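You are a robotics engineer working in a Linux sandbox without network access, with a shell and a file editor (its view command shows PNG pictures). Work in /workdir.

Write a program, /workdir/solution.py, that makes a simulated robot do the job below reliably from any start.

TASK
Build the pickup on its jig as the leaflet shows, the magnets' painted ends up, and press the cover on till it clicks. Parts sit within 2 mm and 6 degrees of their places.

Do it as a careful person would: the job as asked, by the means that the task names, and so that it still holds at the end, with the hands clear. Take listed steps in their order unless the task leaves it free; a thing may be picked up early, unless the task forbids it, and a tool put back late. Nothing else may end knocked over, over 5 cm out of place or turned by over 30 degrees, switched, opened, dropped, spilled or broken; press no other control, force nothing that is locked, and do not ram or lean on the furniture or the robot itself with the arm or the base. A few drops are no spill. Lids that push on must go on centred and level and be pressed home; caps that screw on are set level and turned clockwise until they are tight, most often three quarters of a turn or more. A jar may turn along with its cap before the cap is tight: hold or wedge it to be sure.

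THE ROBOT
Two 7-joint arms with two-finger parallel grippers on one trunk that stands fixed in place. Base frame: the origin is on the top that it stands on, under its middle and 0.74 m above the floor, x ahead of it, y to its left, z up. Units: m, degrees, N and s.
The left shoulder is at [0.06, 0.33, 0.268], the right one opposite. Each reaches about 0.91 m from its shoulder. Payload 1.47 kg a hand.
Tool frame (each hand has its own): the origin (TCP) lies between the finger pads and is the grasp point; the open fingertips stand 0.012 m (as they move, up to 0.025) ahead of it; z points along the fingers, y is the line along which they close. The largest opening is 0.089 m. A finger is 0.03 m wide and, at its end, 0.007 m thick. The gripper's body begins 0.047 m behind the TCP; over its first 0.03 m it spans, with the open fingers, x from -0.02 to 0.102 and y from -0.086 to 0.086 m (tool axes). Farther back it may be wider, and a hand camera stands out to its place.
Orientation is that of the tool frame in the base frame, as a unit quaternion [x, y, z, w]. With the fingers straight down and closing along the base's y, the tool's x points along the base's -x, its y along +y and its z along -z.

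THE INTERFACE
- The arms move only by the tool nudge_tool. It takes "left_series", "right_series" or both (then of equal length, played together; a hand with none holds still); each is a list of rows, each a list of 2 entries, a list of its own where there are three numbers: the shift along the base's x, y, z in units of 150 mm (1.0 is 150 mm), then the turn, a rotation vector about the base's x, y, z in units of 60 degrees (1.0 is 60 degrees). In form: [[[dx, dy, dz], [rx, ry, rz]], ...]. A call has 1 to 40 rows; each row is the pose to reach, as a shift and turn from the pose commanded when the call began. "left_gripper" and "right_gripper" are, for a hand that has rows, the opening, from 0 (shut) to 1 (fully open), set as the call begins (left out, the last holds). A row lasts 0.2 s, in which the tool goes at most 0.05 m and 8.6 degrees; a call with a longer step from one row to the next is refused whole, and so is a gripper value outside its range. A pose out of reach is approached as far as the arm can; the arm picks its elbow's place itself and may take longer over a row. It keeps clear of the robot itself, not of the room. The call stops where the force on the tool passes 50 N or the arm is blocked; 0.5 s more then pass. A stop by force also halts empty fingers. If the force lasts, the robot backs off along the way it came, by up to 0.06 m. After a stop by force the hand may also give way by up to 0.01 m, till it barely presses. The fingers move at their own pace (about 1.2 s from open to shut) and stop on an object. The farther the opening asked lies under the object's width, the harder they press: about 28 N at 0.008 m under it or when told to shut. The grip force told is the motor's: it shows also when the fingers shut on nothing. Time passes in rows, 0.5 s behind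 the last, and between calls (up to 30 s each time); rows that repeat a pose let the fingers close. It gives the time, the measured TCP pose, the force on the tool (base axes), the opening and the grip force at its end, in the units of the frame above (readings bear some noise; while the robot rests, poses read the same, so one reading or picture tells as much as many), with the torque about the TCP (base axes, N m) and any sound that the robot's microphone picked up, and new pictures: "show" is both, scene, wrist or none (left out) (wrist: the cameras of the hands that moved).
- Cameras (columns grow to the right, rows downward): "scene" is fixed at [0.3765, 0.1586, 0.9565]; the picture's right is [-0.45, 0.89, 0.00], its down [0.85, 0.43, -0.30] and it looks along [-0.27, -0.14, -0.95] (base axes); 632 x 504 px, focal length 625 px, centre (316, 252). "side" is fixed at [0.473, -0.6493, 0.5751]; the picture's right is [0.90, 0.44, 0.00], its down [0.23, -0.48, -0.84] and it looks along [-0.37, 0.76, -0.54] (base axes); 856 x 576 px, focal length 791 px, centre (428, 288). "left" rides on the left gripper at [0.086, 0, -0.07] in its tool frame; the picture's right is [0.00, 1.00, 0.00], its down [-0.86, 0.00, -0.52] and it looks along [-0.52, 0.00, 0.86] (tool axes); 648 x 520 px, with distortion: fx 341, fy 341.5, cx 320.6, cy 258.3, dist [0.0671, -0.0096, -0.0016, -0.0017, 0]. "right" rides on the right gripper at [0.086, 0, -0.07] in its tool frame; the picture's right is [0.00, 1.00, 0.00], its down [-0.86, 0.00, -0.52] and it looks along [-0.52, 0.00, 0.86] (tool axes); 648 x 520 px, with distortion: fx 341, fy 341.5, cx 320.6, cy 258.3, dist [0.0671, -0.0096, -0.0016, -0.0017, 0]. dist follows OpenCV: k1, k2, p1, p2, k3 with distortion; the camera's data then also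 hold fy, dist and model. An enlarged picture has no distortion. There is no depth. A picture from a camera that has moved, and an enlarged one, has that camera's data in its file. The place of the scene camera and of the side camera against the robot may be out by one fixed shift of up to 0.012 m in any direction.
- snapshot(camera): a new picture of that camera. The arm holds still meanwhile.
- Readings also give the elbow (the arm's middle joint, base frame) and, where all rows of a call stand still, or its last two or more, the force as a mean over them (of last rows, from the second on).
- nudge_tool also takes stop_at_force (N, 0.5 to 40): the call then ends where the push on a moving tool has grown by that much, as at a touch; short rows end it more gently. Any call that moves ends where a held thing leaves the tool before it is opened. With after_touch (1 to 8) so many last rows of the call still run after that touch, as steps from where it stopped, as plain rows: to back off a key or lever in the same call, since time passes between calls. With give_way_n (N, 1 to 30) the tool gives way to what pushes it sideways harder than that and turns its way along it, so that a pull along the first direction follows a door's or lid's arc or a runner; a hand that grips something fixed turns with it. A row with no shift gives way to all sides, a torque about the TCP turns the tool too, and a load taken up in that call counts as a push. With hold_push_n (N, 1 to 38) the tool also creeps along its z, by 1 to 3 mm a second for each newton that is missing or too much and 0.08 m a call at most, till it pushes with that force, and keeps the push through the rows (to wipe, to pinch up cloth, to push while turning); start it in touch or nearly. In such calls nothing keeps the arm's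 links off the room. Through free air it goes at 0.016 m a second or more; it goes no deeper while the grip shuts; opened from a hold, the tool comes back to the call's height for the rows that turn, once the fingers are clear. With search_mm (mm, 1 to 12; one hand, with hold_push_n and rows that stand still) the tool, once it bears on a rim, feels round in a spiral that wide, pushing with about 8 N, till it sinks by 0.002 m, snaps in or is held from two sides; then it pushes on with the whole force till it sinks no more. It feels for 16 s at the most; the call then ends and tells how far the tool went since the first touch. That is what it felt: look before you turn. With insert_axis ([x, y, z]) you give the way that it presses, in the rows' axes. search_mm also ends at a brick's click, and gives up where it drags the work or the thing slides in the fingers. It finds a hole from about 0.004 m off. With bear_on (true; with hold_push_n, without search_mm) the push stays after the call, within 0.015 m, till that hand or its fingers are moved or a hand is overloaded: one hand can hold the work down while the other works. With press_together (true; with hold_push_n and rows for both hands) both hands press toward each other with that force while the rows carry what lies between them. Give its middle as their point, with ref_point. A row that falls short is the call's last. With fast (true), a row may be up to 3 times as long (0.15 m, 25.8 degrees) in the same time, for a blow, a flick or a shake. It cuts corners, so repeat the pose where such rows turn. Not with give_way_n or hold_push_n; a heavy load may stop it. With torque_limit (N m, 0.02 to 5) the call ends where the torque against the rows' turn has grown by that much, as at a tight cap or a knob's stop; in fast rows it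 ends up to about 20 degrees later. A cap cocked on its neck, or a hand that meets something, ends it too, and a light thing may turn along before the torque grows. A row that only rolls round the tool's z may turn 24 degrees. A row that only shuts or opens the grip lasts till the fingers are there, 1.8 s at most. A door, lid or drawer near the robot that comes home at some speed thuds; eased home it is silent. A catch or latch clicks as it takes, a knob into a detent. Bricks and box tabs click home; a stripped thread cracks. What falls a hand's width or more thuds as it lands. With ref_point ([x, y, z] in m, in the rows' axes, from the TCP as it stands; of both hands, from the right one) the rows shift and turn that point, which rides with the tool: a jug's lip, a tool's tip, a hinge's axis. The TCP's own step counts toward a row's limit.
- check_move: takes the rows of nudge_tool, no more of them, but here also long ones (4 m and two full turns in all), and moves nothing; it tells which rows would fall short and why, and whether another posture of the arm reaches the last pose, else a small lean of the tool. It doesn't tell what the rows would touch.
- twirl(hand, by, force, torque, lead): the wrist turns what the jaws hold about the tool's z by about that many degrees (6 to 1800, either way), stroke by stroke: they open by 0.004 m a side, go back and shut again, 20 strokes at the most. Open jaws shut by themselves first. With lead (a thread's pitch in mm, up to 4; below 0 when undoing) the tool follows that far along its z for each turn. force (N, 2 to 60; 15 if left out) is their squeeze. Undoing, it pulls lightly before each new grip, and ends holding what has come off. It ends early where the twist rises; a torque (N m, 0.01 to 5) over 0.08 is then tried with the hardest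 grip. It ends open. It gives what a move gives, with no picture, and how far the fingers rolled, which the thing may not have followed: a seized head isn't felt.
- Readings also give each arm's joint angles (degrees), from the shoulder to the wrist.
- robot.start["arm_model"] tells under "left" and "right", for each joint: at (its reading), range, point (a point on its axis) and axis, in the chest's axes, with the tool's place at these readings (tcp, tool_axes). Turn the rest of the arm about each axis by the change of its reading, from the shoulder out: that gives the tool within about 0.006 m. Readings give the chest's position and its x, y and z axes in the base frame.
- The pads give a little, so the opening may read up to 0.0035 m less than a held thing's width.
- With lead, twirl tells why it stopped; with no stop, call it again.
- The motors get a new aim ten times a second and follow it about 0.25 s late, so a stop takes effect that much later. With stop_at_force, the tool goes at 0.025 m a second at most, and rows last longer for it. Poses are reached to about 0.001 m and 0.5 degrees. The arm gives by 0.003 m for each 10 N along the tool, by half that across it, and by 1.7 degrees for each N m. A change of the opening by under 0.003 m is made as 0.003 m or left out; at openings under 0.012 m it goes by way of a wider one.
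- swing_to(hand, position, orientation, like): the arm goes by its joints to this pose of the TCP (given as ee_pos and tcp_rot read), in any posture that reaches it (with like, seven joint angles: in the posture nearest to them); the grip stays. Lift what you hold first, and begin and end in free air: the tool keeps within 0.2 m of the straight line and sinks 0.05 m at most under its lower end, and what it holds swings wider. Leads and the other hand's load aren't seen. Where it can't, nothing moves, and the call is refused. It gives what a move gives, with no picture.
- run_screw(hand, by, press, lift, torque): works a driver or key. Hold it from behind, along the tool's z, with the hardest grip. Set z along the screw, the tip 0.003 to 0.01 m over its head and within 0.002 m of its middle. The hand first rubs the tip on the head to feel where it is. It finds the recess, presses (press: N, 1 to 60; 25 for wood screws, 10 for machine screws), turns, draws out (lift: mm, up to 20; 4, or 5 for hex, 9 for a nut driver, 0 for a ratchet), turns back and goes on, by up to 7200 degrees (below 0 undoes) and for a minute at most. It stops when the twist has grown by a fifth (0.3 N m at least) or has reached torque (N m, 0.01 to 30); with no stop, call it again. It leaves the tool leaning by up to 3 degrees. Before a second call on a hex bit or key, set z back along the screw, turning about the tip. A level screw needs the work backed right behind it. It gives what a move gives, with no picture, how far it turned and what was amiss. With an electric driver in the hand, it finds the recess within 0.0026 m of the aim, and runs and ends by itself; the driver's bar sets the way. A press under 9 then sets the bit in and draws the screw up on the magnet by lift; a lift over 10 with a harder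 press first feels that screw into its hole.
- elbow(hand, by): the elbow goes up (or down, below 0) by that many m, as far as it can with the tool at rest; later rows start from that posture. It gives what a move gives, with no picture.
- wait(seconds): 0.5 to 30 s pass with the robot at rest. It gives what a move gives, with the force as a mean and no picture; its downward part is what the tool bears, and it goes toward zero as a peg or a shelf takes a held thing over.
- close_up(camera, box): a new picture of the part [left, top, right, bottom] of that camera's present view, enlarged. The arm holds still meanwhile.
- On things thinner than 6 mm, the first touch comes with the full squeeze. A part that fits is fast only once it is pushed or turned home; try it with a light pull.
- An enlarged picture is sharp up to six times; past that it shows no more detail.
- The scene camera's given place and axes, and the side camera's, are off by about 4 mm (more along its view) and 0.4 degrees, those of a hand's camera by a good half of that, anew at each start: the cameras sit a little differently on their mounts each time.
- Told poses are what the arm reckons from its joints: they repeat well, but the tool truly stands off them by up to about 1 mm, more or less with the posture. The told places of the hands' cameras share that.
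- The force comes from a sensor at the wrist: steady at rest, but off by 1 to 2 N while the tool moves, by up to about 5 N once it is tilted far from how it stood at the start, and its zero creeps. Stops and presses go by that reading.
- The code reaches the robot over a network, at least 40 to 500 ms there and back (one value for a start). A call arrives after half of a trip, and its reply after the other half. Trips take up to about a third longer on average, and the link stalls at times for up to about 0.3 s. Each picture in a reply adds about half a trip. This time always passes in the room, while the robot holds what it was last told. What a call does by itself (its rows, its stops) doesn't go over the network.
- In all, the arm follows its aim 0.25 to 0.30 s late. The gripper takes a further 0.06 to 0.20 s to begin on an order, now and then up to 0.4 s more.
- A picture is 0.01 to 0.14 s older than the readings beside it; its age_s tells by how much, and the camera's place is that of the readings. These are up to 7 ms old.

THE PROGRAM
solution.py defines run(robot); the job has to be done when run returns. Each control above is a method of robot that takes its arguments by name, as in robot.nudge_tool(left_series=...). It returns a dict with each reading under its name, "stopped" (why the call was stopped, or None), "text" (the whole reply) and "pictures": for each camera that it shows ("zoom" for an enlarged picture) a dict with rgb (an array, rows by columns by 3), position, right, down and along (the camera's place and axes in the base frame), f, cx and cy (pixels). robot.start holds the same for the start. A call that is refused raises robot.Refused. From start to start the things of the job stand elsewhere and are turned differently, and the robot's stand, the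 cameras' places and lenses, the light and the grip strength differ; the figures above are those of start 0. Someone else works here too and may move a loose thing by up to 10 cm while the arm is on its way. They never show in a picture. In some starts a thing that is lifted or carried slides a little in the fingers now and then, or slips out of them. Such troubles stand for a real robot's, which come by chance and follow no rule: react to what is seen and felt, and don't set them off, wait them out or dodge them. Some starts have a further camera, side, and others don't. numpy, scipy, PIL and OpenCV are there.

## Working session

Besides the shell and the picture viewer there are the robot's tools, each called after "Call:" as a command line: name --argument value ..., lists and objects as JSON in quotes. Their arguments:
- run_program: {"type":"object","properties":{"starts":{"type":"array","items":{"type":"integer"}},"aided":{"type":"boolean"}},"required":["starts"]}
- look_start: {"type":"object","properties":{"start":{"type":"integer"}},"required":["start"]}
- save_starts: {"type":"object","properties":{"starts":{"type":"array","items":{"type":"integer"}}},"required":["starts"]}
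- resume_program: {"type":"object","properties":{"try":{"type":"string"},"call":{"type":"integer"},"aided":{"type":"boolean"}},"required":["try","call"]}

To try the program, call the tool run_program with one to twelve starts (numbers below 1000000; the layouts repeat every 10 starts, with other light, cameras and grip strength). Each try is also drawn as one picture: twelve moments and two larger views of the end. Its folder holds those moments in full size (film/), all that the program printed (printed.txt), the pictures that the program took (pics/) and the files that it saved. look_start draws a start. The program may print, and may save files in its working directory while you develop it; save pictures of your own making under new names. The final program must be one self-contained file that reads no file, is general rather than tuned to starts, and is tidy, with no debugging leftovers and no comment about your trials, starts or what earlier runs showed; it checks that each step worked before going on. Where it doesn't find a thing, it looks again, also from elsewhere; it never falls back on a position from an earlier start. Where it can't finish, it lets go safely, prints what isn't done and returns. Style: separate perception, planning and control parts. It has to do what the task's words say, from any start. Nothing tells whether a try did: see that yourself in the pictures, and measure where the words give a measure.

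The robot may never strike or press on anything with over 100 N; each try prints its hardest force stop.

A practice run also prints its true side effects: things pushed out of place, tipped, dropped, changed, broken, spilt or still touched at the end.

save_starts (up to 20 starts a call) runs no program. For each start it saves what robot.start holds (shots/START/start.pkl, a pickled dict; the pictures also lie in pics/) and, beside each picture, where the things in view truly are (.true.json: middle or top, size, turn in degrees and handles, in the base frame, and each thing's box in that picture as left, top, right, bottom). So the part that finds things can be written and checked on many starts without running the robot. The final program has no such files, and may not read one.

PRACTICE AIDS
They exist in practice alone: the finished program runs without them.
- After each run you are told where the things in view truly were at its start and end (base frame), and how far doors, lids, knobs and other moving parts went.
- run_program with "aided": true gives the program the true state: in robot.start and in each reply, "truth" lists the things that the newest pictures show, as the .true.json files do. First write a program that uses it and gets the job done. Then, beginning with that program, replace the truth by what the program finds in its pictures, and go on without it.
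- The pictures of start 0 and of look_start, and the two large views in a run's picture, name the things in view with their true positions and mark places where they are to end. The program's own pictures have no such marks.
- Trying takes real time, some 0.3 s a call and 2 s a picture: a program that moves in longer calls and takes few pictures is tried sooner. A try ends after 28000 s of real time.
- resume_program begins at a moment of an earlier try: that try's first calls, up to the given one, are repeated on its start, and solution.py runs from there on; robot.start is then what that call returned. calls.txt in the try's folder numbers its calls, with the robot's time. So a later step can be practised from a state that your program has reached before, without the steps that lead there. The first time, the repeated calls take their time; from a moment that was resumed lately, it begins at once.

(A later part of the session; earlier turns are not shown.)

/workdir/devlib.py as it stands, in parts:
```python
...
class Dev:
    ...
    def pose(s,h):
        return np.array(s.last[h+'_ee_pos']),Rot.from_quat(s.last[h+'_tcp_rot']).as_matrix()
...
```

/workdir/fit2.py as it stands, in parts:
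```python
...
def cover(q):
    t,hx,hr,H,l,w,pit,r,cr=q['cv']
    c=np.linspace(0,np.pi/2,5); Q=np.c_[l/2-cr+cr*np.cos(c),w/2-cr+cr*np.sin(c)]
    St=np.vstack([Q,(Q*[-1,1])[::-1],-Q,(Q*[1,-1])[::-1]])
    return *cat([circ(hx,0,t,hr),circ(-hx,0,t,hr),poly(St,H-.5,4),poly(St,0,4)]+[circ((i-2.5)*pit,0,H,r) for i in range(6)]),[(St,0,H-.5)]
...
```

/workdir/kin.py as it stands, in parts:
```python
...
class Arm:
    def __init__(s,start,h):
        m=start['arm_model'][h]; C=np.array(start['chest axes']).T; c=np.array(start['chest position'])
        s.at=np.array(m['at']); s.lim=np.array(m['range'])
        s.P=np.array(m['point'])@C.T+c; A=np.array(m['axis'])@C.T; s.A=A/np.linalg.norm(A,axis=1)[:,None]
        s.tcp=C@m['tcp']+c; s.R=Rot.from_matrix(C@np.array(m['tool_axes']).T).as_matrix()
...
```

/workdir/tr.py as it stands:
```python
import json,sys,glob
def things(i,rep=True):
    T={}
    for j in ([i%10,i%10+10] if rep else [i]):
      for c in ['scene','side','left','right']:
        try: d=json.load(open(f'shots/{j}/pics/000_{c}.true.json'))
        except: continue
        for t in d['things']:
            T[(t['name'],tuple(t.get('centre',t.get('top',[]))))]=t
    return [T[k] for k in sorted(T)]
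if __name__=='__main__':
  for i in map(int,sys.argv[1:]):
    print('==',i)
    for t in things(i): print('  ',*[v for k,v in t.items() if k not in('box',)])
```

```bash
mkdir -p /workdir/src; cd /workdir; cat > src/a_geometry.py <<'E'
"""Builds a single-coil pickup on its jig: base plate, bobbin, six pole magnets, cover.

Lengths are in millimetres and angles in degrees; poses are 4 x 4 matrices in the base frame.
The parts of this file: geometry, models of the things, perception, planning, control, the job.
"""
import itertools

import cv2
import numpy as np
from scipy.spatial.transform import Rotation

HANDS = ("left", "right")
UP = np.array([0.0, 0.0, 1.0])


class Trouble(Exception):
    """A step did not work out; the job may look again and try once more."""


# ======================================================================================
# Geometry
# ======================================================================================

def unit(v):
    v = np.asarray(v, float)
    return v / np.maximum(np.linalg.norm(v, axis=-1, keepdims=True), 1e-12)


def spin(axis, degrees):
    """Rotation matrices about the x, y or z axis, for one angle or an array of them."""
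    a = np.radians(degrees)
    k = "xyz".index(axis)
    i, j = (k + 1) % 3, (k + 2) % 3
    R = np.zeros(np.shape(a) + (3, 3))
    R[..., k, k] = 1.0
    R[..., i, i] = R[..., j, j] = np.cos(a)
    R[..., j, i] = np.sin(a)
    R[..., i, j] = -np.sin(a)
    return R


def rigid(position=(0, 0, 0), R=None):
    T = np.eye(4)
    T[:3, 3] = position
    if R is not None:
        T[:3, :3] = R
    return T


def flat(x, y, z, yaw):
    return rigid((x, y, z), spin("z", yaw))


def inverse(T):
    return rigid(-T[:3, :3].T @ T[:3, 3], T[:3, :3].T)


def carried(T, points):
    return np.asarray(points, float) @ T[:3, :3].T + T[:3, 3]


def shifted(T, shift):
    return rigid(T[:3, 3] + shift, T[:3, :3])


def raised(T, height):
    return shifted(T, UP * height)


def twist(v):
    """The pose for six numbers: a shift and a rotation vector."""
    return rigid(v[:3], Rotation.from_rotvec(v[3:], degrees=True).as_matrix())


def untwist(T):
    return np.r_[T[:3, 3], Rotation.from_matrix(T[:3, :3]).as_rotvec(degrees=True)]


def gap(A, B):
    """Shift and rotation vector, in base axes, that take pose A to pose B."""
    return np.r_[B[:3, 3] - A[:3, 3], untwist(rigid(R=B[:3, :3] @ A[:3, :3].T))[3:]]


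def angle_between(a, b):
    return float(np.degrees(np.arccos(np.clip(unit(a) @ unit(b), -1, 1))))


def heading(v):
    return float(np.degrees(np.arctan2(v[1], v[0])))


def level_direction(degrees):
    return spin("z", degrees)[:, 0]


def wrapped(degrees):
    return (degrees + 180.0) % 360.0 - 180.0


def axes_from(z, x_hint):
    """Rotation with that z axis and its x axis as near to the hint as can be."""
    z = unit(z)
    y = unit(np.cross(z, x_hint))
    return np.column_stack([np.cross(y, z), y, z])


def fingers_down(yaw, lean=0.0):
    """Tool rotation with the camera towards yaw; a positive lean takes the wrist that way too."""
    return axes_from(-UP, level_direction(yaw)) @ spin("y", -lean)


class Block:
    """An oriented box, grown by a radius: the shape of every obstacle."""

    def __init__(self, pose, low, high, radius=0.0):
        low, high = np.array(low, float), np.array(high, float)
        self.pose = pose @ rigid((low + high) / 2)
        self.half = (high - low) / 2
        self.radius = radius

    def distance(self, points):
        d = np.abs((points - self.pose[:3, 3]) @ self.pose[:3, :3]) - self.half
        outside = np.sqrt((np.maximum(d, 0) ** 2).sum(-1))
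        return outside + np.minimum(d.max(-1), 0) - self.radius

    def hides(self, points, eye):
        """Which points have this block between themselves and the eye."""
        R, half = self.pose[:3, :3], self.half + self.radius
        start = (points - self.pose[:3, 3]) @ R
        step = (eye - points) @ R
        step = np.where(np.abs(step) < 1e-9, 1e-9, step)
        a, b = (-half - start) / step, (half - start) / step
        enter, leave = np.minimum(a, b).max(-1), np.maximum(a, b).min(-1)
        return np.maximum(enter, 0) < np.minimum(leave, 1)
E
cat > src/d_arm.py <<'E'


# ======================================================================================
# Planning: the robot's shape and reach
# ======================================================================================

def beads(start, end, radius, spacing=28.0):
    """Spheres (x, y, z, radius) strung from one point to another."""
    count = int(np.ceil(np.linalg.norm(np.subtract(end, start)) / spacing)) + 1
    return np.c_[np.linspace(start, end, count), np.full(count, float(radius))]


def hand_spheres(opening):
    """The gripper without its fingertips, with the camera, in the tool frame."""
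    w = opening / 2
    parts = [beads((0, 0, -150), (0, 0, -120), 40), beads((40, 0, -112), (88, 0, -82), 11, 15),
             beads((99, -4, -78), (99, 4, -78), 21), beads((-42, -13, -107), (-42, 13, -107), 17),
             beads((-42, -13, -92), (-42, 13, -92), 17)]
    for s in (-1, 1):
        parts += [beads((0, 20 * s, -110), (0, 26 * s, -72), 31),
                  beads((0, 48 * s, -66), (0, (w + 24) * s, tip_reach(opening) - 58), 17, 18),
                  beads((0, (w + 9) * s, tip_reach(opening) - 42), (0, (w + 4) * s, tip_reach(opening) - 28), 12, 14)]
    return np.vstack(parts)


class Arm:
    """Kinematics of one arm. Postures are arrays of seven joint angles, singly or in stacks."""

    UPPER = np.array([52.5, 0.0, 293.0])
    FORE = np.array([-77.5, 0.0, 342.5])
    WRIST_TO_TCP = np.array([-76.0, 0.0, 246.8])
    FLIP = np.diag([-1.0, -1.0, 1.0])
    LINKS = ((0, (0, 0, -240), (0, 0, -20), 46), (1, (0, -5, 0), (0, 30, 0), 51),
             (2, (0, 62, 0), (0, 62, 107), 47), (2, (0, 40, 122), (0, 0, 132), 46), (2, (0, 0, 160), (0, 0, 200), 45),
             (3, (15, 0, 230), (52, 0, 293), 46), (4, (0, -55, 0), (-62, -50, 89), 43),
             (4, (-77, -25, 115), (-77, 0, 190), 42), (5, (0, 20, -125), (0, 55, -75), 40),
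             (5, (0, 55, -50), (0, 55, 0), 38), (6, (0, 0, 0), (-76, 0, 0), 42), (6, (-76, 0, 25), (-76, 0, 80), 41))

    def __init__(self, start, hand):
        model = start["arm_model"][hand]
        chest = np.array(start["chest axes"]).T
        self.shoulder = 1000 * (chest @ model["point"][0] + start["chest position"])
        self.side = float(np.sign(model["axis"][0][2]))
        self.signs = np.array([self.side, 1.0] * 3 + [self.side])
        self.limits = np.array(model["range"])
        strings = [(link, beads(a, b, r) * [1, self.side, 1, 1]) for link, a, b, r in self.LINKS]
        self.link_of = np.concatenate([np.full(len(s), link) for link, s in strings])
        self.link_spheres = np.vstack([s for _, s in strings])

    def frames(self, postures):
        """Rotations and origins of the foot, the six links and the tool."""
        q = np.atleast_2d(postures) * self.signs
        R = [np.tile(np.eye(3), (len(q), 1, 1))]
        for i, axis in enumerate("zyzyzyz"):
            R.append(R[-1] @ spin(axis, q[:, i]))
        R[7] = R[7] @ self.FLIP
        shoulder = np.tile(self.shoulder, (len(q), 1))
        elbow = shoulder + R[3] @ self.UPPER
        wrist = elbow + R[4] @ self.FORE
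        origins = [shoulder] * 4 + [elbow, wrist, wrist, wrist + R[6] @ self.WRIST_TO_TCP]
        return np.stack(R, 1), np.stack(origins, 1)

    def tool(self, posture):
        R, origins = self.frames(posture)
        return rigid(origins[0, 7], R[0, 7])

    def spheres(self, postures, opening):
        """Centres, radii and link numbers of the spheres that enclose the arm and the hand."""
        hand = hand_spheres(opening)
        local = np.vstack([self.link_spheres, hand])
        link = np.r_[self.link_of, np.full(len(hand), 7)]
        R, origins = self.frames(postures)
        return origins[:, link] + np.einsum("nsij,sj->nsi", R[:, link], local[:, :3]), local[:, 3], link

    def margin(self, postures):
        """How far the nearest joint is from the end of its range."""
        return np.minimum(postures - self.limits[:, 0], self.limits[:, 1] - postures).min(-1)

    def postures(self, T, step=4.0):
        """All postures within range that reach a tool pose, for evenly spaced angles of the last joint."""
        q7 = np.arange(self.limits[6, 0] + 1, self.limits[6, 1], step)
        R6 = T[:3, :3] @ self.FLIP @ spin("z", -q7)
        reach = T[:3, 3] - R6 @ self.WRIST_TO_TCP - self.shoulder
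        a, b = np.linalg.norm(self.UPPER), np.linalg.norm(self.FORE)
        cosine = ((reach ** 2).sum(1) - a * a - b * b) / (2 * a * b)
        q4 = angle_between(self.UPPER, self.FORE) + np.degrees(np.arccos(np.clip(cosine, -1, 1)))
        in_forearm = spin("y", -q4) @ self.UPPER + self.FORE
        pitch_axis = R6[:, :, 1]
        across = reach - (reach * pitch_axis).sum(1, keepdims=True) * pitch_axis
        share = in_forearm[:, 2] / np.maximum(np.linalg.norm(across, axis=1), 1e-9)
        ok = (np.abs(cosine) < 1) & (np.abs(share) < 1)
        found = []
        for wrist_way, shoulder_way in itertools.product((1, -1), repeat=2):
            rest = wrist_way * np.sqrt(np.maximum(1 - share ** 2, 0))
            z = share[:, None] * unit(across) + rest[:, None] * np.cross(pitch_axis, unit(across))
            x = unit((reach - in_forearm[:, 2:] * z) * np.sign(in_forearm[:, :1]))
            R4 = np.stack([x, np.cross(z, x), z], 2)
            S, W, s = R4 @ spin("y", -q4), R4.transpose(0, 2, 1) @ R6, shoulder_way
            angles = np.degrees([np.arctan2(s * S[:, 1, 2], s * S[:, 0, 2]), s * np.arccos(np.clip(S[:, 2, 2], -1, 1)),
                                 np.arctan2(s * S[:, 2, 1], -s * S[:, 2, 0]), np.radians(q4),
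                                 np.arctan2(-W[:, 0, 1], W[:, 1, 1]), np.arctan2(-W[:, 2, 0], W[:, 2, 2]),
                                 np.radians(q7)])
            found.append(angles.T[ok] * self.signs)
        found = np.vstack(found)
        return found[self.margin(found) > 0]

    def follow(self, posture, T):
        """The posture that the arm drifts into on a straight move to a tool pose, or None if it cannot."""
        q = np.array(posture, float)
        for _ in range(60):
            R, origins = (a[0] for a in self.frames(q))
            error = gap(rigid(origins[7], R[7]), T)
            size = max(np.linalg.norm(error[:3]) / 15, np.linalg.norm(error[3:]) / 6)
            if size < 0.01:
                return q
            axes = np.array([R[i + 1][:, 1 if i % 2 else 2] for i in range(7)]) * self.signs[:, None]
            J = np.vstack([np.radians(np.cross(axes, origins[7] - origins[1:])).T, axes.T])
            q = q + J.T @ np.linalg.solve(J @ J.T + 1e-3 * np.eye(6), error / max(size, 1))
            if self.margin(q) < 0:
                return None
        return None
E
cat > reach.py <<'E'
import pickle,sys
exec(open('src/a_geometry.py').read())
def tip_reach(w): return 25-55+np.sqrt(55**2-(w/2-9)**2)
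exec(open('src/d_arm.py').read())
from tr import things
np.set_printoptions(precision=0,suppress=True,linewidth=170)
S=pickle.load(open('shots/4/start.pkl','rb')); A={h:Arm(S,h) for h in HANDS}
POST=[Block(np.eye(4),(0,0,0),(0,0,60),45),Block(np.eye(4),(-115,-25,92),(71,25,112)),Block(rigid((-15,0,110),spin('y',-14)),(0,0,0),(0,0,700),20)]
def clearance(h,Q,other,w=14):
    C,r,l=A[h].spheres(Q,w); o='left' if h=='right' else 'right'
    O,ro,lo=A[o].spheres(other,0)
    far=l>=4
    d=(np.linalg.norm(C[:,far,None]-O[0],axis=-1)-r[far,None]-ro).min((1,2))
    a,b=l>=5,l<=2
    s=(np.linalg.norm(C[:,a,None]-C[:,None,b],axis=-1)-r[a,None]-r[b]).min((1,2))
    p=np.min([(B.distance(C[:,l>=2])-r[l>=2]).min(1) for B in POST],0)
    t=(C[:,l>=2,2]-r[l>=2]).min(1)
    return np.minimum(np.minimum(d,s),np.minimum(p,t+10))
PARK={'left':[-60,-30,0,140,0,70,0],'right':[-60,-30,0,140,0,70,0]}
if __name__=='__main__':
  q=np.array(S['right_joint angles']); T=A['right'].tool(q); print(T[:3,3],S['right_ee_pos']); Q=A['left'].postures(A['left'].tool(S['left_joint angles'])); print(len(Q),Q[np.abs(Q-S['left_joint angles']).sum(1).argmin()],S['left_joint angles'])
  for i in range(10):
    print('== layout',i)
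    for t in things(i):
        if 'magnet' not in t['name'] or 'rack' in t['name']: continue
        p=np.array(t['centre'])*1e3; p[2]=t['foot_top_z'][1]*1e3-7
        out=[]
        for h in HANDS:
            o='left' if h=='right' else 'right'
            for lean in (0,15,30,45):
                ok=[]
                for yaw in range(0,360,15):
                  for ln in {lean,-lean}:
                    R=fingers_down(yaw,ln); T=rigid(p-R@[11*np.sign(-ln),0,25],R); Q=A[h].postures(T,8)
                    Q=Q[(A[h].margin(Q)>4)&(Q[:,3]>38)]
                    if len(Q):
                        c=clearance(h,Q,PARK[o]); 
                        if c.max()>5: cost=np.abs(Q[:,[2,4]]).sum(1)+1e3*(c<=5); ok.append((yaw,ln,c.max(),Q[cost.argmin()]))
                if ok:
                    b=min(ok,key=lambda k:np.abs(k[3][[2,4]]).sum()); out.append(f'{h[0]} lean{lean} n={len(ok)} c={max(k[2] for k in ok):.0f} {b[3]}'); break
        print(p,' | '.join(out))
E
time python3 reach.py
```

```text
[ 428. -176.  245.] [0.4279, -0.176, 0.2451]
125 [  52.  -26.  -16.  122.   -7.   83. -142.] [53.4, -25.9, -17.5, 122.0, -7.6, 83.0, -141.4]
== layout 0
[ 75. 136.  12.] l lean0 n=21 c=38 [ 35. -81.  81. 177.  81.  82.  38.] | r lean0 n=21 c=38 [ 89.  18.  -0. 129.   0.  33. -62.]
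[ 93. 198.  12.] l lean0 n=19 c=37 [171. -56. -71. 177. 111. -57. -58.] | r lean15 n=30 c=34 [ 85.  21.   2. 133.   2.  12.  -6.]
[123. 216.  22.] l lean0 n=19 c=31 [152. -55. -65. 177. 117. -56.  14.] | r lean15 n=26 c=44 [ 80.  22.   3. 128.   3.  15. 170.]
[219. -36.  12.] l lean0 n=24 c=38 [ 69.   8.  -2. 144.   1.  28. 126.] | r lean0 n=24 c=38 [  70.   -2.   -8.  157.   -1.   25. -118.]
[165. 171.  15.] l lean0 n=24 c=41 [ 161.  -88.  -84.  168.   96.  -89. -106.] | r lean0 n=24 c=37 [ 78.  24.  -0. 119.   0.  37. 138.]
[166. 228.  15.] l lean0 n=21 c=41 [145. -84. -81. 177.  99. -85.  22.] | r lean15 n=28 c=37 [ 72.  26.   7. 124.   1.  16. -14.]
== layout 1
[ 103. -237.   12.] l lean15 n=14 c=34 [  88.   26.   -2.  123.   -7.   16. -162.] | r lean0 n=4 c=7 [129. -29. -41. 177. 143. -31. -70.]
[ 134. -431.   12.] l lean30 n=2 c=14 [ 45.  85.  71.  60. -55.  52. -42.] | r lean0 n=19 c=29 [  33.  -43.  -61.  177.  122.  -44. -166.]
[ 208. -401.   12.] l lean15 n=5 c=21 [ 54.  73.  47.  50. -35.  61. -50.] | r lean0 n=22 c=38 [  77.  -83.  -83.  173.   98.  -84. -110.]
[ 215. -369.   12.] l lean15 n=12 c=34 [ 71.  70.   2.  40.  13.  71. -98.] | r lean0 n=21 c=38 [  89.  -90.  -85.  174.   95.  -91. -142.]
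[ 144. -406.   15.] l lean30 n=6 c=30 [ 53.  58.  34.  83. -12.  24. -42.] | r lean0 n=15 c=17 [  35.  -36.  -51.  177.  132.  -38. -134.]
[ 177. -344.   25.] l lean15 n=8 c=29 [ 57.  48.  26.  87. -12.  38. 142.] | r lean0 n=18 c=22 [ 75. -45. -55. 177. 127. -47. -78.]
== layout 2
[ 109. -151.   12.] l lean0 n=24 c=37 [ 85.  20.  -0. 125.   0.  34.  54.] | r lean0 n=24 c=38 [  -1.   89.   95.  169.   95.  -90. -102.]
[ 140. -169.   12.] l lean0 n=24 c=29 [ 81.  24.   0. 120.  -0.  36. 126.] | r lean0 n=24 c=38 [167. -83. -84. 170.  97. -84. -38.]
[ 177. -168.   22.] l lean0 n=24 c=45 [ 76.  23.   1. 119.  -0.  38.  62.] | r lean0 n=24 c=48 [  8. -65.  70. 177.  69.  66. -94.]
[ 212. -156.   12.] l lean0 n=24 c=38 [ 72.  24.   1. 119.  -1.  36. 118.] | r lean0 n=24 c=38 [ 49. -22.  -0. 177.  -0.  26. -86.]
[ 136. -121.   15.] l lean0 n=22 c=41 [ 82.  16.  -1. 131.   1.  32. -10.] | r lean0 n=22 c=41 [  94.  -29.  -36.  177.  -33.   32. -134.]
[ 206. -209.   15.] l lean0 n=24 c=37 [ 75.  31.   0. 107.  -0.  42. 150.] | r lean0 n=24 c=41 [144. -86. -84. 168.  97. -87. -78.]
== layout 3
[ 118. -195.   12.] l lean15 n=32 c=34 [ 80.  21.   3. 133.   3.  12. -10.] | r lean0 n=20 c=38 [168. -84. -82. 177.  98. -84. -30.]
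[ 177. -316.   22.] l lean15 n=11 c=44 [ 68.  39.  11.  99.   1.  29. 150.] | r lean0 n=18 c=22 [  89.  -43.  -55.  177.  128.  -45. -110.]
[ 177. -268.   22.] l lean15 n=22 c=44 [ 80.  30.  -1. 114.  -2.  21.   6.] | r lean0 n=19 c=34 [121. -59. -67. 177. 114. -60. -62.]
[ 227. -328.   12.] l lean0 n=9 c=9 [  45.   74.   65.   62.  -63.   76. -170.] | r lean0 n=23 c=38 [103. -84. -83. 173.  97. -85.  66.]
[ 177. -340.   25.] l lean15 n=8 c=39 [ 56.  47.  26.  88. -12.  38. 142.] | r lean0 n=19 c=23 [ 77. -44. -54. 177. 128. -46. -62.]
[ 209. -232.   15.] l lean0 n=24 c=27 [ 75.  35.  -0. 101.   0.  44.  30.] | r lean0 n=24 c=41 [ 137.  -84.  -83.  170.   98.  -85. -158.]
== layout 4
[82. 63. 12.] l lean15 n=17 c=30 [  78.   -9.   -3.  165.   28.   31. -130.] | r lean15 n=17 c=30 [ 77.  18.   8. 127.   0.  49.  10.]
[ 177. -192.   22.] l lean0 n=24 c=26 [ 78.  27.  -1. 113.   1.  40. -58.] | r lean0 n=24 c=48 [ 153.  -85.  -82.  169.   99.  -87. -142.]
[ 212. -185.   12.] l lean0 n=24 c=38 [ 73.  28.   1. 113.  -1.  39.  14.] | r lean0 n=24 c=38 [ 83. -41. -59. 177. -56.  43. -86.]
[ 220. -225.   12.] l lean0 n=24 c=38 [ 74.  35.   0. 102.  -0.  43.  14.] | r lean0 n=24 c=38 [138. -82. -85. 167.  97. -84. -70.]
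[ 142. -160.   15.] l lean0 n=24 c=36 [ 82.  22.  -1. 122.   1.  36. -10.] | r lean0 n=24 c=41 [169. -88. -84. 168.  96. -89. -38.]
[ 223. -130.   15.] l lean0 n=24 c=41 [ 72.  21.  -1. 124.   1.  35. -50.] | r lean0 n=24 c=41 [ 51. -17.  -0. 172.  -0.  25.  66.]
== layout 5
[ 139. -381.   12.] l lean30 n=8 c=29 [ 56.  52.  29.  92.   0.  20. -50.] | r lean15 n=15 c=32 [  8.  -2.   2. 167. 163. -29. 162.]
[ 153. -347.   12.] l lean15 n=3 c=18 [ 47.  58.  44.  81. -32.  46. -42.] | r lean15 n=15 c=32 [ -57.   -3.    1.  167. -162.  -29.   18.]
[ 184. -318.   22.] l lean15 n=11 c=44 [ 67.  39.  12.  98.   0.  30. 150.] | r lean0 n=19 c=28 [  93.  -49.  -60.  177.  122.  -50. -166.]
[ 185. -318.   22.] l lean15 n=11 c=44 [ 67.  39.  12.  98.  -0.  30. 150.] | r lean0 n=19 c=29 [ 93. -50. -61. 177. 121. -52. -30.]
[ 280. -290.   12.] l lean0 n=24 c=38 [ 71.  50.  -1.  75.   1.  55. -50.] | r lean0 n=24 c=38 [-12. -27.  33. 177.  30.  29. -54.]
[ 214. -308.   15.] l lean0 n=20 c=13 [ 46.  61.  50.  73. -47.  66.  54.] | r lean0 n=21 c=41 [ 110.  -84.  -82.  175.   99.  -85. -150.]
[ 215. -366.   15.] l lean15 n=12 c=37 [ 70.  68.   3.  43.  13.  70. -98.] | r lean0 n=21 c=41 [  90.  -89.  -83.  174.   97.  -90. -126.]
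[ 216. -366.   15.] l lean15 n=12 c=37 [ 70.  68.   4.  43.  12.  70. -98.] | r lean0 n=21 c=41 [  90.  -90.  -83.  174.   97.  -90. -126.]
== layout 6
[ 136. -214.   12.] l lean15 n=28 c=34 [  87.   23.   -4.  128.   -2.   14. -170.] | r lean0 n=20 c=38 [153. -61. -73. 177. 108. -62. -30.]
[ 177. -216.   22.] l lean0 n=21 c=10 [ 78.  30.   0. 107.  -0.  43.  78.] | r lean0 n=21 c=48 [147. -85. -80. 173. 100. -87. -70.]
[ 219. -194.   12.] l lean0 n=24 c=38 [  73.   30.   -0.  110.    0.   40. -122.] | r lean0 n=24 c=38 [ 80. -41. -59. 177. -57.  43. 106.]
[ 236. -279.   12.] l lean0 n=24 c=36 [69. 45.  6. 84. -5. 51. 62.] | r lean0 n=24 c=38 [120. -82. -84. 169.  97. -84. 154.]
[ 141. -169.    0.] l lean0 n=24 c=26 [ 80.  25.   0. 120.  -0.  34. 126.] | r lean0 n=24 c=26 [167. -81. -87. 170.  94. -82. -38.]
[ 227. -163.   15.] l lean0 n=24 c=41 [ 72.  25.  -1. 117.   0.  38.  86.] | r lean0 n=24 c=41 [ 45. -22.  -0. 176.  -0.  26.  90.]
== layout 7
[ 173. -285.   22.] l lean15 n=14 c=44 [ 75.  33.   4. 110.   2.  23. 166.] | r lean0 n=19 c=26 [107. -46. -58. 177. 124. -48. -62.]
[ 205. -286.   12.] l lean15 n=23 c=34 [ 72.  35.   4. 108.   3.  23. -18.] | r lean0 n=21 c=38 [ 119.  -88.  -84.  176.   97.  -88. -110.]
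[ 218. -263.    1.] l lean0 n=24 c=21 [75. 42. -0. 91.  0. 47. 30.] | r lean0 n=24 c=27 [126. -83. -87. 172.  94. -84. -62.]
[ 288. -131.   12.] l lean0 n=24 c=38 [  63.   25.    1.  118.   -0.   37. -146.] | r lean0 n=24 c=38 [ 41.  -7.   0. 163.   0.  24. 146.]
[ 199. -218.   25.] l lean0 n=24 c=26 [ 75.  31.   1. 105.  -0.  44. -74.] | r lean0 n=24 c=51 [143. -89. -81. 170.  99. -90. -62.]
[ 207. -194.   26.] l lean0 n=24 c=46 [  75.   28.   -1.  111.    0.   42. -106.] | r lean0 n=24 c=52 [ -2. -63.  68. 177.  66.  64. -14.]
== layout 8
[ 137. -409.   12.] l lean30 n=4 c=23 [ 51.  76.  51.  55. -24.  55. 110.] | r lean0 n=11 c=12 [ 28. -33. -49. 177. 135. -35. 114.]
[ 177. -344.   22.] l lean15 n=8 c=29 [ 57.  48.  25.  87. -12.  38. 142.] | r lean0 n=18 c=22 [ 75. -43. -55. 177. 128. -45.  26.]
[ 225. -327.   12.] l lean0 n=9 c=9 [  44.   75.   68.   63.  -66.   78. -154.] | r lean0 n=22 c=38 [ 104.  -87.  -84.  173.   96.  -88. -158.]
[ 250. -333.   12.] l lean0 n=23 c=21 [ 55.  64.  37.  59. -36.  67. 134.] | r lean0 n=24 c=38 [ 103.  -82.  -85.  168.   97.  -84. -134.]
[ 209. -412.   15.] l lean15 n=2 c=8 [ 56.  79.  54.  40. -43.  67. -50.] | r lean0 n=23 c=41 [ 74. -85. -83. 172.  98. -86. -54.]
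[ 222. -379.   15.] l lean15 n=10 c=37 [ 66.  60.  12.  62.   4.  53. -66.] | r lean0 n=23 c=41 [  86.  -84.  -83.  172.   98.  -85. -102.]
== layout 9
[  99. -220.   12.] l lean15 n=20 c=34 [ 95.  24.  -8. 128.  -1.  14.  14.] | r lean0 n=19 c=21 [150. -36. -54. 177. 129. -38. -94.]
[ 141. -247.   12.] l lean15 n=19 c=34 [  85.   28.   -3.  120.   -2.   17. -170.] | r lean0 n=19 c=17 [ 125.  -36.  -54.  177.  130.  -38. -134.]
[ 145. -268.   12.] l lean15 n=14 c=32 [  85.   31.   -2.  115.   -2.   19. -170.] | r lean0 n=4 c=9 [104. -30. -44. 177. 140. -33.  10.]
[ 208. -333.   12.] l lean15 n=14 c=34 [ 75.  42.   2.  94.   5.  29. -18.] | r lean0 n=21 c=38 [ 101.  -85.  -82.  176.   98.  -85. -158.]
[ 135. -225.   15.] l lean15 n=24 c=37 [  87.   24.   -4.  126.   -2.   15. -170.] | r lean0 n=19 c=32 [145. -49. -65. 177. 118. -51. -54.]
[ 225. -312.   15.] l lean0 n=21 c=20 [  48.   61.   46.   71.  -43.   65. -114.] | r lean0 n=22 c=41 [109. -87. -83. 173.  97. -88. -78.]
real	0m45.288s
user	0m43.347s
sys	0m1.957s
```

```bash
cd /workdir; cat > dev2.py <<'E'
import pickle,time
np.set_printoptions(precision=2,suppress=True,linewidth=170)
CAM=rigid((85.5,0,-70.2),Rotation.from_matrix([[0,-0.8563,-0.5165],[1,0,0],[0,-0.5165,0.8563]]).as_matrix())
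class D2:
    def __init__(s,robot):
        s.r=robot; s.last=dict(robot.start); s.log=[]; s.A={h:Arm(robot.start,h) for h in HANDS}
    def note(s,r): s.last.update(r); return r
    def pose(s,h): return rigid(np.array(s.last[h+'_ee_pos'])*1e3,Rotation.from_quat(s.last[h+'_tcp_rot']).as_matrix())
    def q(s,h): return np.array(s.last[h+'_joint angles'])
    def rows(s,h,T,step=30):
        g=gap(s.pose(h),T); n=int(max(1,np.ceil(np.linalg.norm(g[:3])/step),np.ceil(np.linalg.norm(g[3:])/7.5)))
        return [[list(g[:3]*k/n/150),list(g[3:]*k/n/60)] for k in range(1,n+1)]
    def move(s,h,T,grip=None,step=30,hold=0,say=True,**kw):
        rows=s.rows(h,T,step); rows+=[rows[-1]]*hold; a={h+'_series':rows}
        if grip is not None: a[h+'_gripper']=grip/88.9
        r=s.note(s.r.nudge_tool(**a,**kw))
        if say: print('move',h,T[:3,3],'err',gap(T,s.pose(h)),(r['stopped'] or '')[:60],'F',r[h+'_force'],'w',r[h+'_grip_width'],r[h+'_gripper_force'],s.q(h).round(),r['t'])
        return r
    def swing(s,h,T,like):
        t0=time.time()
        try: r=s.note(s.r.swing_to(hand=h,position=list(T[:3,3]/1e3),orientation=list(Rotation.from_matrix(T[:3,:3]).as_quat()),like=list(map(float,like))))
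        except s.r.Refused as e: print('REFUSED',h,T[:3,3],np.round(like),e,round(time.time()-t0,1)); return False
        print('swing',h,T[:3,3],'err',gap(T,s.pose(h)),r['stopped'],np.round(like),s.q(h).round(),r['t'],round(time.time()-t0,1)); return True
    def near(s,h,T,q,margin=5):
        Q=s.A[h].postures(T,1); Q=Q[s.A[h].margin(Q)>margin]; return Q[np.abs(Q[:,:6]-np.array(q)[:6]).sum(1).argmin()]
    def go(s,h,T,q): return s.swing(h,T,s.near(h,T,q))
    def keep(s,p,h,tag): s.log.append(dict(p,cam=h,tag=tag,T=s.pose(h),w=s.last[h+'_grip_width']*1e3)); return p
    def snap(s,h,tag=''): return s.keep(s.r.snapshot(camera=h)['pictures'][h],h,tag)
    def zoom(s,h,X,size,tag=''):
        c=carried(inverse(s.pose(h)@CAM),X); u=np.array([320.6,258.3])+341*c[:2]/c[2]; half=max(54,341*size/2/c[2])*np.array([1,520/648]); u=np.clip(u,half,[648,520]-half)
        return s.keep(s.r.close_up(camera=h,box=[int(v) for v in np.r_[u-half,u+half]])['pictures']['zoom'],h,tag)
    def save(s): pickle.dump(s.log,open('log.pkl','wb'))
def tip_reach(w): return 25-55+np.sqrt(55**2-(w/2-9)**2)
E
cat > exp4.py <<'E'
def run(robot):
    d=D2(robot); F=[100,-85,-83,172,97,-85,0]; N=[60,0,0,140,0,50,0]
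    d.go('left',rigid((300,330,330),fingers_down(90)),[0,-20,0,140,0,70,0])
    h='right'
    for p,yaw,q in [((250,-350,200),0,F),((208,-401,110),0,F),((134,-431,110),-45,[33,-43,-61,177,122,-44,0]),((167,-170,110),90,F),((167,-170,110),-90,F),((144,-406,110),0,[35,-36,-51,177,132,-38,0]),((103,-237,110),90,F),((167,-170,110),90,N),((177,-344,110),90,F),((167,-170,110),90,F)]:
        T=rigid(p,fingers_down(yaw))
        if d.go(h,T,q):
            print('   ',robot.check_move(**{h+'_series':d.rows(h,raised(T,-72 if p[2]<150 else -10),10)})['text'][:300], d.A[h].follow(d.q(h),raised(T,-72)))
    rng=np.random.default_rng(0)
    for hh,q in((h,F),('left',N)):
      if hh=='left':
        d.go('right',rigid((250,-450,250),fingers_down(0)),F)
        d.go(hh,rigid((167,-170,110),fingers_down(-90)),q)
      T0=d.pose(hh)
      for k in range(4):
        T=shifted(T0,rng.uniform(-15,15,3))
        for j in range(4): d.move(hh,T,hold=k%2)
        print('wait',gap(T,(d.note(robot.wait(seconds=1)),d.pose(hh))[1]))
    d.save()
E
cat src/a_geometry.py src/d_arm.py dev2.py exp4.py > solution.py
```

```text
(no output)
```

Call:
run_program --starts '[1]'

```text
start 1: the program ran to its end; ended at 79 s after 60 calls; force stops 0; side effects: none; picture: runs/006_start1/film.png
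truly, at the start (base frame, m): copper base plate middle [0.116, 0.02, 0.018], turned -88.0 degrees; wound bobbin middle [0.18, 0.022, 0.017], turned -88.0 degrees; blue-tipped pole magnet middle [0.103, -0.237, 0.01], turned -164.0 degrees; blue-tipped pole magnet middle [0.208, -0.401, 0.01], turned 106.0 degrees; red-tipped pole magnet middle [0.177, -0.344, 0.021], turned 90.0 degrees; red-tipped pole magnet middle [0.144, -0.406, 0.011], turned 37.0 degrees; blue-tipped pole magnet middle [0.215, -0.369, 0.01], turned -91.0 degrees; blue-tipped pole magnet middle [0.134, -0.431, 0.01], turned -4.0 degrees; pickup cover middle [0.24, 0.025, 0.016], turned -88.0 degrees; pickup leaflet middle [0.477, -0.176, 0.133], turned -76.0 degrees; red plug middle [0.219, -0.8, 0.006], turned 90.0 degrees; red patch lead middle [0.24, -0.717, 0.003]; red plug middle [0.259, -0.8, 0.006], turned 86.0 degrees; blue plug middle [0.301, -0.8, 0.006], turned 125.0 degrees; blue patch lead middle [0.321, -0.716, 0.003]; blue plug middle [0.341, -0.8, 0.006], turned 87.0 degrees
truly, at the end (base frame, m): copper base plate middle [0.116, 0.02, 0.018], turned -88.0 degrees; wound bobbin middle [0.18, 0.022, 0.017], turned -88.0 degrees; blue-tipped pole magnet middle [0.103, -0.237, 0.01], turned -164.0 degrees; blue-tipped pole magnet middle [0.208, -0.401, 0.01], turned 106.0 degrees; red-tipped pole magnet middle [0.177, -0.344, 0.021], turned 90.0 degrees; red-tipped pole magnet middle [0.144, -0.406, 0.011], turned 37.0 degrees; blue-tipped pole magnet middle [0.215, -0.369, 0.01], turned -91.0 degrees; blue-tipped pole magnet middle [0.134, -0.431, 0.01], turned -4.0 degrees; pickup cover middle [0.24, 0.025, 0.016], turned -88.0 degrees; pickup jig middle [0.167, -0.17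, 0.019], turned -90.0 degrees; pickup parts board middle [0.179, 0.022, 0.009], turned -88.0 degrees; magnet rack middle [0.177, -0.38, 0.009], turned -90.0 degrees; pickup leaflet middle [0.477, -0.176, 0.133], turned -76.0 degrees; red patch lead middle [0.24, -0.717, 0.003]; blue patch lead middle [0.321, -0.716, 0.003]; yellow patch lead middle [0.403, -0.716, 0.003]
truly, parts that move: shipping box right back ear turns from 90 (shut) to 0 (open) degrees: 0 at the start, 0 to 0 on the way, 0 at the end; shipping box right lid wing turns from 90 (shut) to 0 (open) degrees: 0 at the start, 0 to 0 on the way, 0 at the end
  -1.  49. -13.] 58.0
move left [ 177.52 -184.09  116.69] err [-0.72  0.09 -0.49  0.    0.    0.16]  F [-0.2, -0.4, 0.1] w 0.0889 0.0 [ 75.  18.   2. 113.  -1.  49. -12.] 58.8
move left [ 177.52 -184.09  116.69] err [0.68 0.49 0.71 0.   0.   0.16]  F [-0.2, -0.2, 0.0] w 0.0889 0.0 [ 75.  18.   2. 113.  -1.  49. -12.] 59.6
move left [ 177.52 -184.09  116.69] err [-0.72  0.09 -0.49 -0.   -0.   -0.32]  F [-0.4, -0.1, 0.0] w 0.0889 0.0 [ 75.  18.   2. 113.  -1.  49. -13.] 60.4
wait [-0.62 -0.01 -0.39 -0.   -0.   -0.32]
move left [ 157.07 -159.2   111.04] err [ 0.23 -0.5   0.36 -0.16  0.    0.16]  F [-0.1, -0.2, 0.0] w 0.0889 0.1 [ 76.  14.   3. 120.  -1.  46. -11.] 63.2
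move left [ 157.07 -159.2   111.04] err [ 0.23  0.6  -0.64  0.    0.    0.16]  F [0.3, -0.3, -0.3] w 0.0889 0.0 [ 76.  14.   3. 120.  -1.  46. -11.] 64.5
move left [ 157.07 -159.2   111.04] err [-0.07 -0.4   0.16 -0.   -0.   -0.32]  F [-0.3, -0.2, 0.1] w 0.0889 0.1 [ 76.  14.   3. 120.  -1.  46. -11.] 65.5
move left [ 157.07 -159.2   111.04] err [-0.07 -0.3   0.16 -0.   -0.   -0.32]  F [-0.2, -0.2, 0.0] w 0.0889 0.2 [ 76.  14.   3. 120.  -1.  46. -11.] 66.5
wait [-0.07 -0.3   0.16 -0.   -0.   -0.32]
move left [ 160.79 -172.42   95.65] err [ 0.21  0.22 -0.35  0.    0.    0.16]  F [-0.3, 0.1, 0.0] w 0.0889 0.1 [ 76.  18.   3. 117.  -1.  45. -11.] 69.0
move left [ 160.79 -172.42   95.65] err [-0.19  0.32  0.35  0.    0.    0.16]  F [-0.1, -0.1, -0.1] w 0.0889 0.1 [ 76.  18.   3. 118.  -1.  45. -11.] 69.9
move left [ 160.79 -172.42   95.65] err [-0.19  0.32  0.25  0.    0.    0.16]  F [-0.2, -0.3, 0.0] w 0.0889 0.1 [ 76.  18.   3. 118.  -1.  45. -11.] 70.7
move left [ 160.79 -172.42   95.65] err [-0.29 -0.48 -0.15 -0.   -0.   -0.32]  F [-0.4, 0.0, 0.0] w 0.0889 0.1 [ 76.  18.   3. 117.  -1.  45. -11.] 71.5
wait [-0.29 -0.38 -0.05  0.08  0.08 -0.32]
move left [ 155.53 -164.98  114.22] err [ 0.17  0.38 -0.62 -0.   -0.49  0.16]  F [-0.2, -0.2, -0.2] w 0.0889 0.0 [ 76.  15.   3. 119.  -2.  47. -10.] 74.1
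move left [ 155.53 -164.98  114.22] err [ 0.47 -0.82  0.18  0.08  0.08  0.16]  F [-0.1, -0.2, -0.1] w 0.0889 0.0 [ 76.  15.   3. 118.  -1.  47. -10.] 75.2
move left [ 155.53 -164.98  114.22] err [-0.83  0.48  0.18  0.08  0.08 -0.32]  F [-0.1, -0.2, 0.1] w 0.0889 0.1 [ 76.  15.   4. 118.  -1.  47. -11.] 76.2
move left [ 155.53 -164.98  114.22] err [ 0.57 -0.72  0.18  0.08  0.08  0.16]  F [-0.3, -0.1, -0.1] w 0.0889 0.0 [ 76.  15.   4. 118.  -1.  47. -10.] 77.2
wait [ 0.47 -0.62  0.18  0.08  0.08  0.16]
```

```bash
cd /workdir; cut -c1-260 runs/006_start1/printed.txt | sed 's/  */ /g'
```

```text
swing left [300. 330. 330.] err [-0.2 -0.3 -0.3 0.08 -0.08 0.08] None [ -0. -47. 0. 138. 0. 89. 90.] [ -2. -47. 1. 138. 1. 89. 89.] 5.2 4.5
swing right [ 250. -350. 200.] err [-0.1 0. 0.3 0. 0.11 -0.11] None [ 95. -71. -50. 152. 134. -90. -106.] [ 91. -66. -50. 152. 135. -86. -110.] 10.9 5.8
 every row is in reach [ 90.73 -65.84 -61.05 159.76 124.85 -76.63 -107.4 ]
swing right [ 208. -401. 110.] err [-0.2 -0.1 -0.3 0.11 0.11 0. ] None [ 77. -83. -62. 168. 119. -88. -113.] [ 73. -74. -61. 167. 122. -81. -118.] 12.2 1.1
 every row is in reach [ 74.87 -69.15 -79.46 172.38 103.27 -70.73 -113.07]
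swing right [ 134. -431. 110.] err [-0.4 0.2 -0.3 0.17 -0.19 -0.18] None [ 33. -64. -49. 172. 134. -69. -109.] [ 31. -63. -48. 172. 134. -68. -110.] 13.9 1.6
 right hand would fall short: row 3, 4, 5, 6, 7, 8 (row 3: the arm would meet the robot's body; short by 0.003 m and 0.0 degrees; no clear posture reaches the last pose from here; it does with the tool turned by [11.0, -11.0, 0.0] degrees about the base axe
swing right [ 167. -170. 110.] err [-0.1 0.4 -0.4 -0.24 0.08 -0.16] None [ 160. -81. -66. 163. 115. -88. -125.] [ 159. -76. -66. 162. 117. -84. -128.] 17.3 3.1
 every row is in reach [ 159.8 -73.41 -83.17 166.79 100.49 -75.41 -123.76]
swing right [ 167. -170. 110.] err [-0.2 -0.1 0.1 0.08 -0.08 0.08] None [160. -81. -66. 163. 115. -88. 55.] [157. -74. -66. 162. 118. -82. 51.] 21.7 4.4
 every row is in reach [159.53 -70.87 -82.85 166.66 101.46 -73.04 55.68]
REFUSED right [ 144. -406. 110.] [ 35. -57. -42. 172. 141. -63. -151.] it found no way there; nothing moved 0.2
REFUSED right [ 103. -237. 110.] [ 153. -69. -44. 176. 137. -72. -120.] it found no way there; nothing moved 0.2
swing right [ 167. -170. 110.] err [-0.6 0.3 -0.2 0. 0.16 0.16] None [ 90. -67. -42. 176. -41. 70. -3.] [ 87. -65. -39. 176. -38. 68. -6.] 25.9 3.9
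 every row is in reach None
REFUSED right [ 177. -344. 110.] [ 84. -70. -49. 174. 133. -74. 169.] it found no way there; nothing moved 0.2
swing right [ 167. -170. 110.] err [-0.4 0.2 -0.3 0.16 -0. -0.16] None [ 160. -81. -66. 163. 115. -88. -125.] [ 158. -76. -66. 163. 117. -84. -128.] 30.3 4.1
 every row is in reach [ 159.81 -73.47 -83.18 166.79 100.46 -75.46 -123.74]
move right [ 170.71 -176.71 95.93] err [ 0.19 -0.09 -0.03 -0.16 0. 0. ] F [-0.7, 0.5, 0.1] w 0.0889 0.1 [ 155. -73. -68. 164. 116. -79. -130.] 31.2
move right [ 170.71 -176.71 95.93] err [ 0.09 -0.29 0.07 -0.16 0. 0. ] F [-0.4, 0.5, 0.4] w 0.0889 0.1 [ 154. -72. -68. 164. 116. -78. -131.] 32.0
move right [ 170.71 -176.71 95.93] err [ 0.09 0.61 -0.23 -0.16 0. 0. ] F [-0.8, 0.3, -0.1] w 0.0889 0.2 [ 154. -70. -68. 164. 117. -77. -132.] 32.9
move right [ 170.71 -176.71 95.93] err [-0.01 -0.59 0.57 0.32 -0. 0. ] F [-0.4, -0.1, 0.0] w 0.0889 0.2 [ 152. -68. -67. 164. 118. -74. -133.] 33.7
wait [ 0.09 -0.49 0.57 0.32 -0. 0. ]
move right [ 152.1 -160.4 122.08] err [-0.6 0.5 0.32 -0.08 -0.08 -0. ] F [-0.6, 0.2, -0.1] w 0.0889 0.1 [ 155. -58. -62. 159. 127. -70. -134.] 36.5
move right [ 152.1 -160.4 122.08] err [ 0.4 -0.7 -0.98 -0.08 -0.08 -0. ] F [-0.8, 0.4, -0.2] w 0.0889 0.1 [ 155. -59. -62. 159. 127. -70. -135.] 37.5
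move right [ 152.1 -160.4 122.08] err [ 0.6 0.3 0.02 -0.08 -0.08 -0. ] F [-0.7, 0.5, -0.1] w 0.0889 0.0 [ 155. -58. -62. 159. 127. -70. -135.] 38.6
move right [ 152.1 -160.4 122.08] err [-0.5 0.2 -0.18 0.41 0.4 0. ] F [-0.5, 0.1, -0.3] w 0.0889 0.1 [ 154. -59. -61. 159. 127. -70. -135.] 39.6
wait [-0.5 0.3 -0.18 0.41 0.4 0. ]
move right [ 169.8 -162.92 111.01] err [-0.1 -0.18 0.19 -0.16 0. 0. ] F [-0.3, -0.1, 0.0] w 0.0889 0.1 [ 152. -60. -65. 159. 124. -70. -138.] 42.0
move right [ 169.8 -162.92 111.01] err [-0.2 -0.18 0.39 -0.16 -0.16 -0. ] F [-0.4, 0.0, 0.0] w 0.0889 0.1 [ 152. -59. -65. 159. 124. -70. -138.] 42.8
move right [ 169.8 -162.92 111.01] err [-0.2 -0.08 0.39 -0.08 -0.08 -0. ] F [-0.3, 0.0, 0.1] w 0.0889 0.2 [ 152. -60. -65. 159. 124. -70. -138.] 43.6
move right [ 169.8 -162.92 111.01] err [ 0.7 -0.38 -0.71 0.41 -0.08 -0. ] F [-0.5, 0.3, 0.1] w 0.0889 0.0 [ 152. -60. -65. 159. 123. -70. -138.] 44.4
wait [ 0.8 -0.38 -0.61 0.41 -0.08 -0. ]
move right [ 179.65 -160.32 94.78] err [-0.35 0.02 -0.08 -0.24 0.08 0.08] F [-0.3, 0.5, -0.1] w 0.0889 0.0 [ 153. -59. -70. 159. 120. -68. -139.] 47.0
move right [ 179.65 -160.32 94.78] err [-0.35 0.12 0.02 -0.16 0. 0.08] F [-0.2, 0.5, 0.0] w 0.0889 0.1 [ 153. -59. -70. 159. 120. -68. -139.] 48.1
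move right [ 179.65 -160.32 94.78] err [0.45 0.12 1.12 0.32 0.16 0. ] F [-0.4, 0.3, 0.0] w 0.0889 0.1 [ 152. -59. -70. 159. 120. -68. -139.] 49.1
move right [ 179.65 -160.32 94.78] err [ 0.65 0.32 -0.18 -0.16 0. 0. ] F [-0.5, 0.5, 0.0] w 0.0889 0.2 [ 153. -59. -70. 159. 120. -68. -139.] 50.1
wait [ 0.55 0.32 -0.18 -0.16 0. 0. ]
swing right [ 250. -450. 250.] err [-0.4 -0.2 0.3 0.11 -0.34 0. ] None [ 67. -60. -51. 139. 138. -90. -144.] [ 66. -60. -50. 139. 138. -89. -145.] 54.2 2.4
swing left [ 167. -170. 110.] err [-0.2 -0.1 -0.2 -0.08 0.08 -0.16] None [ 78. 16. 0. 117. -0. 47. -12.] [ 76. 16. 2. 117. -1. 47. -12.] 57.1 3.8
move left [ 177.52 -184.09 116.69] err [ 0.58 -0.21 0.31 0.08 0.08 0.16] F [-0.2, -0.2, 0.2] w 0.0889 0.1 [ 75. 18. 2. 113. -1. 49. -13.] 58.0
move left [ 177.52 -184.09 116.69] err [-0.72 0.09 -0.49 0. 0. 0.16] F [-0.2, -0.4, 0.1] w 0.0889 0.0 [ 75. 18. 2. 113. -1. 49. -12.] 58.8
move left [ 177.52 -184.09 116.69] err [0.68 0.49 0.71 0. 0. 0.16] F [-0.2, -0.2, 0.0] w 0.0889 0.0 [ 75. 18. 2. 113. -1. 49. -12.] 59.6
move left [ 177.52 -184.09 116.69] err [-0.72 0.09 -0.49 -0. -0. -0.32] F [-0.4, -0.1, 0.0] w 0.0889 0.0 [ 75. 18. 2. 113. -1. 49. -13.] 60.4
wait [-0.62 -0.01 -0.39 -0. -0. -0.32]
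move left [ 157.07 -159.2 111.04] err [ 0.23 -0.5 0.36 -0.16 0. 0.16] F [-0.1, -0.2, 0.0] w 0.0889 0.1 [ 76. 14. 3. 120. -1. 46. -11.] 63.2
move left [ 157.07 -159.2 111.04] err [ 0.23 0.6 -0.64 0. 0. 0.16] F [0.3, -0.3, -0.3] w 0.0889 0.0 [ 76. 14. 3. 120. -1. 46. -11.] 64.5
move left [ 157.07 -159.2 111.04] err [-0.07 -0.4 0.16 -0. -0. -0.32] F [-0.3, -0.2, 0.1] w 0.0889 0.1 [ 76. 14. 3. 120. -1. 46. -11.] 65.5
move left [ 157.07 -159.2 111.04] err [-0.07 -0.3 0.16 -0. -0. -0.32] F [-0.2, -0.2, 0.0] w 0.0889 0.2 [ 76. 14. 3. 120. -1. 46. -11.] 66.5
wait [-0.07 -0.3 0.16 -0. -0. -0.32]
move left [ 160.79 -172.42 95.65] err [ 0.21 0.22 -0.35 0. 0. 0.16] F [-0.3, 0.1, 0.0] w 0.0889 0.1 [ 76. 18. 3. 117. -1. 45. -11.] 69.0
move left [ 160.79 -172.42 95.65] err [-0.19 0.32 0.35 0. 0. 0.16] F [-0.1, -0.1, -0.1] w 0.0889 0.1 [ 76. 18. 3. 118. -1. 45. -11.] 69.9
move left [ 160.79 -172.42 95.65] err [-0.19 0.32 0.25 0. 0. 0.16] F [-0.2, -0.3, 0.0] w 0.0889 0.1 [ 76. 18. 3. 118. -1. 45. -11.] 70.7
move left [ 160.79 -172.42 95.65] err [-0.29 -0.48 -0.15 -0. -0. -0.32] F [-0.4, 0.0, 0.0] w 0.0889 0.1 [ 76. 18. 3. 117. -1. 45. -11.] 71.5
wait [-0.29 -0.38 -0.05 0.08 0.08 -0.32]
move left [ 155.53 -164.98 114.22] err [ 0.17 0.38 -0.62 -0. -0.49 0.16] F [-0.2, -0.2, -0.2] w 0.0889 0.0 [ 76. 15. 3. 119. -2. 47. -10.] 74.1
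move left [ 155.53 -164.98 114.22] err [ 0.47 -0.82 0.18 0.08 0.08 0.16] F [-0.1, -0.2, -0.1] w 0.0889 0.0 [ 76. 15. 3. 118. -1. 47. -10.] 75.2
move left [ 155.53 -164.98 114.22] err [-0.83 0.48 0.18 0.08 0.08 -0.32] F [-0.1, -0.2, 0.1] w 0.0889 0.1 [ 76. 15. 4. 118. -1. 47. -11.] 76.2
move left [ 155.53 -164.98 114.22] err [ 0.57 -0.72 0.18 0.08 0.08 0.16] F [-0.3, -0.1, -0.1] w 0.0889 0.0 [ 76. 15. 4. 118. -1. 47. -10.] 77.2
wait [ 0.47 -0.62 0.18 0.08 0.08 0.16]
```

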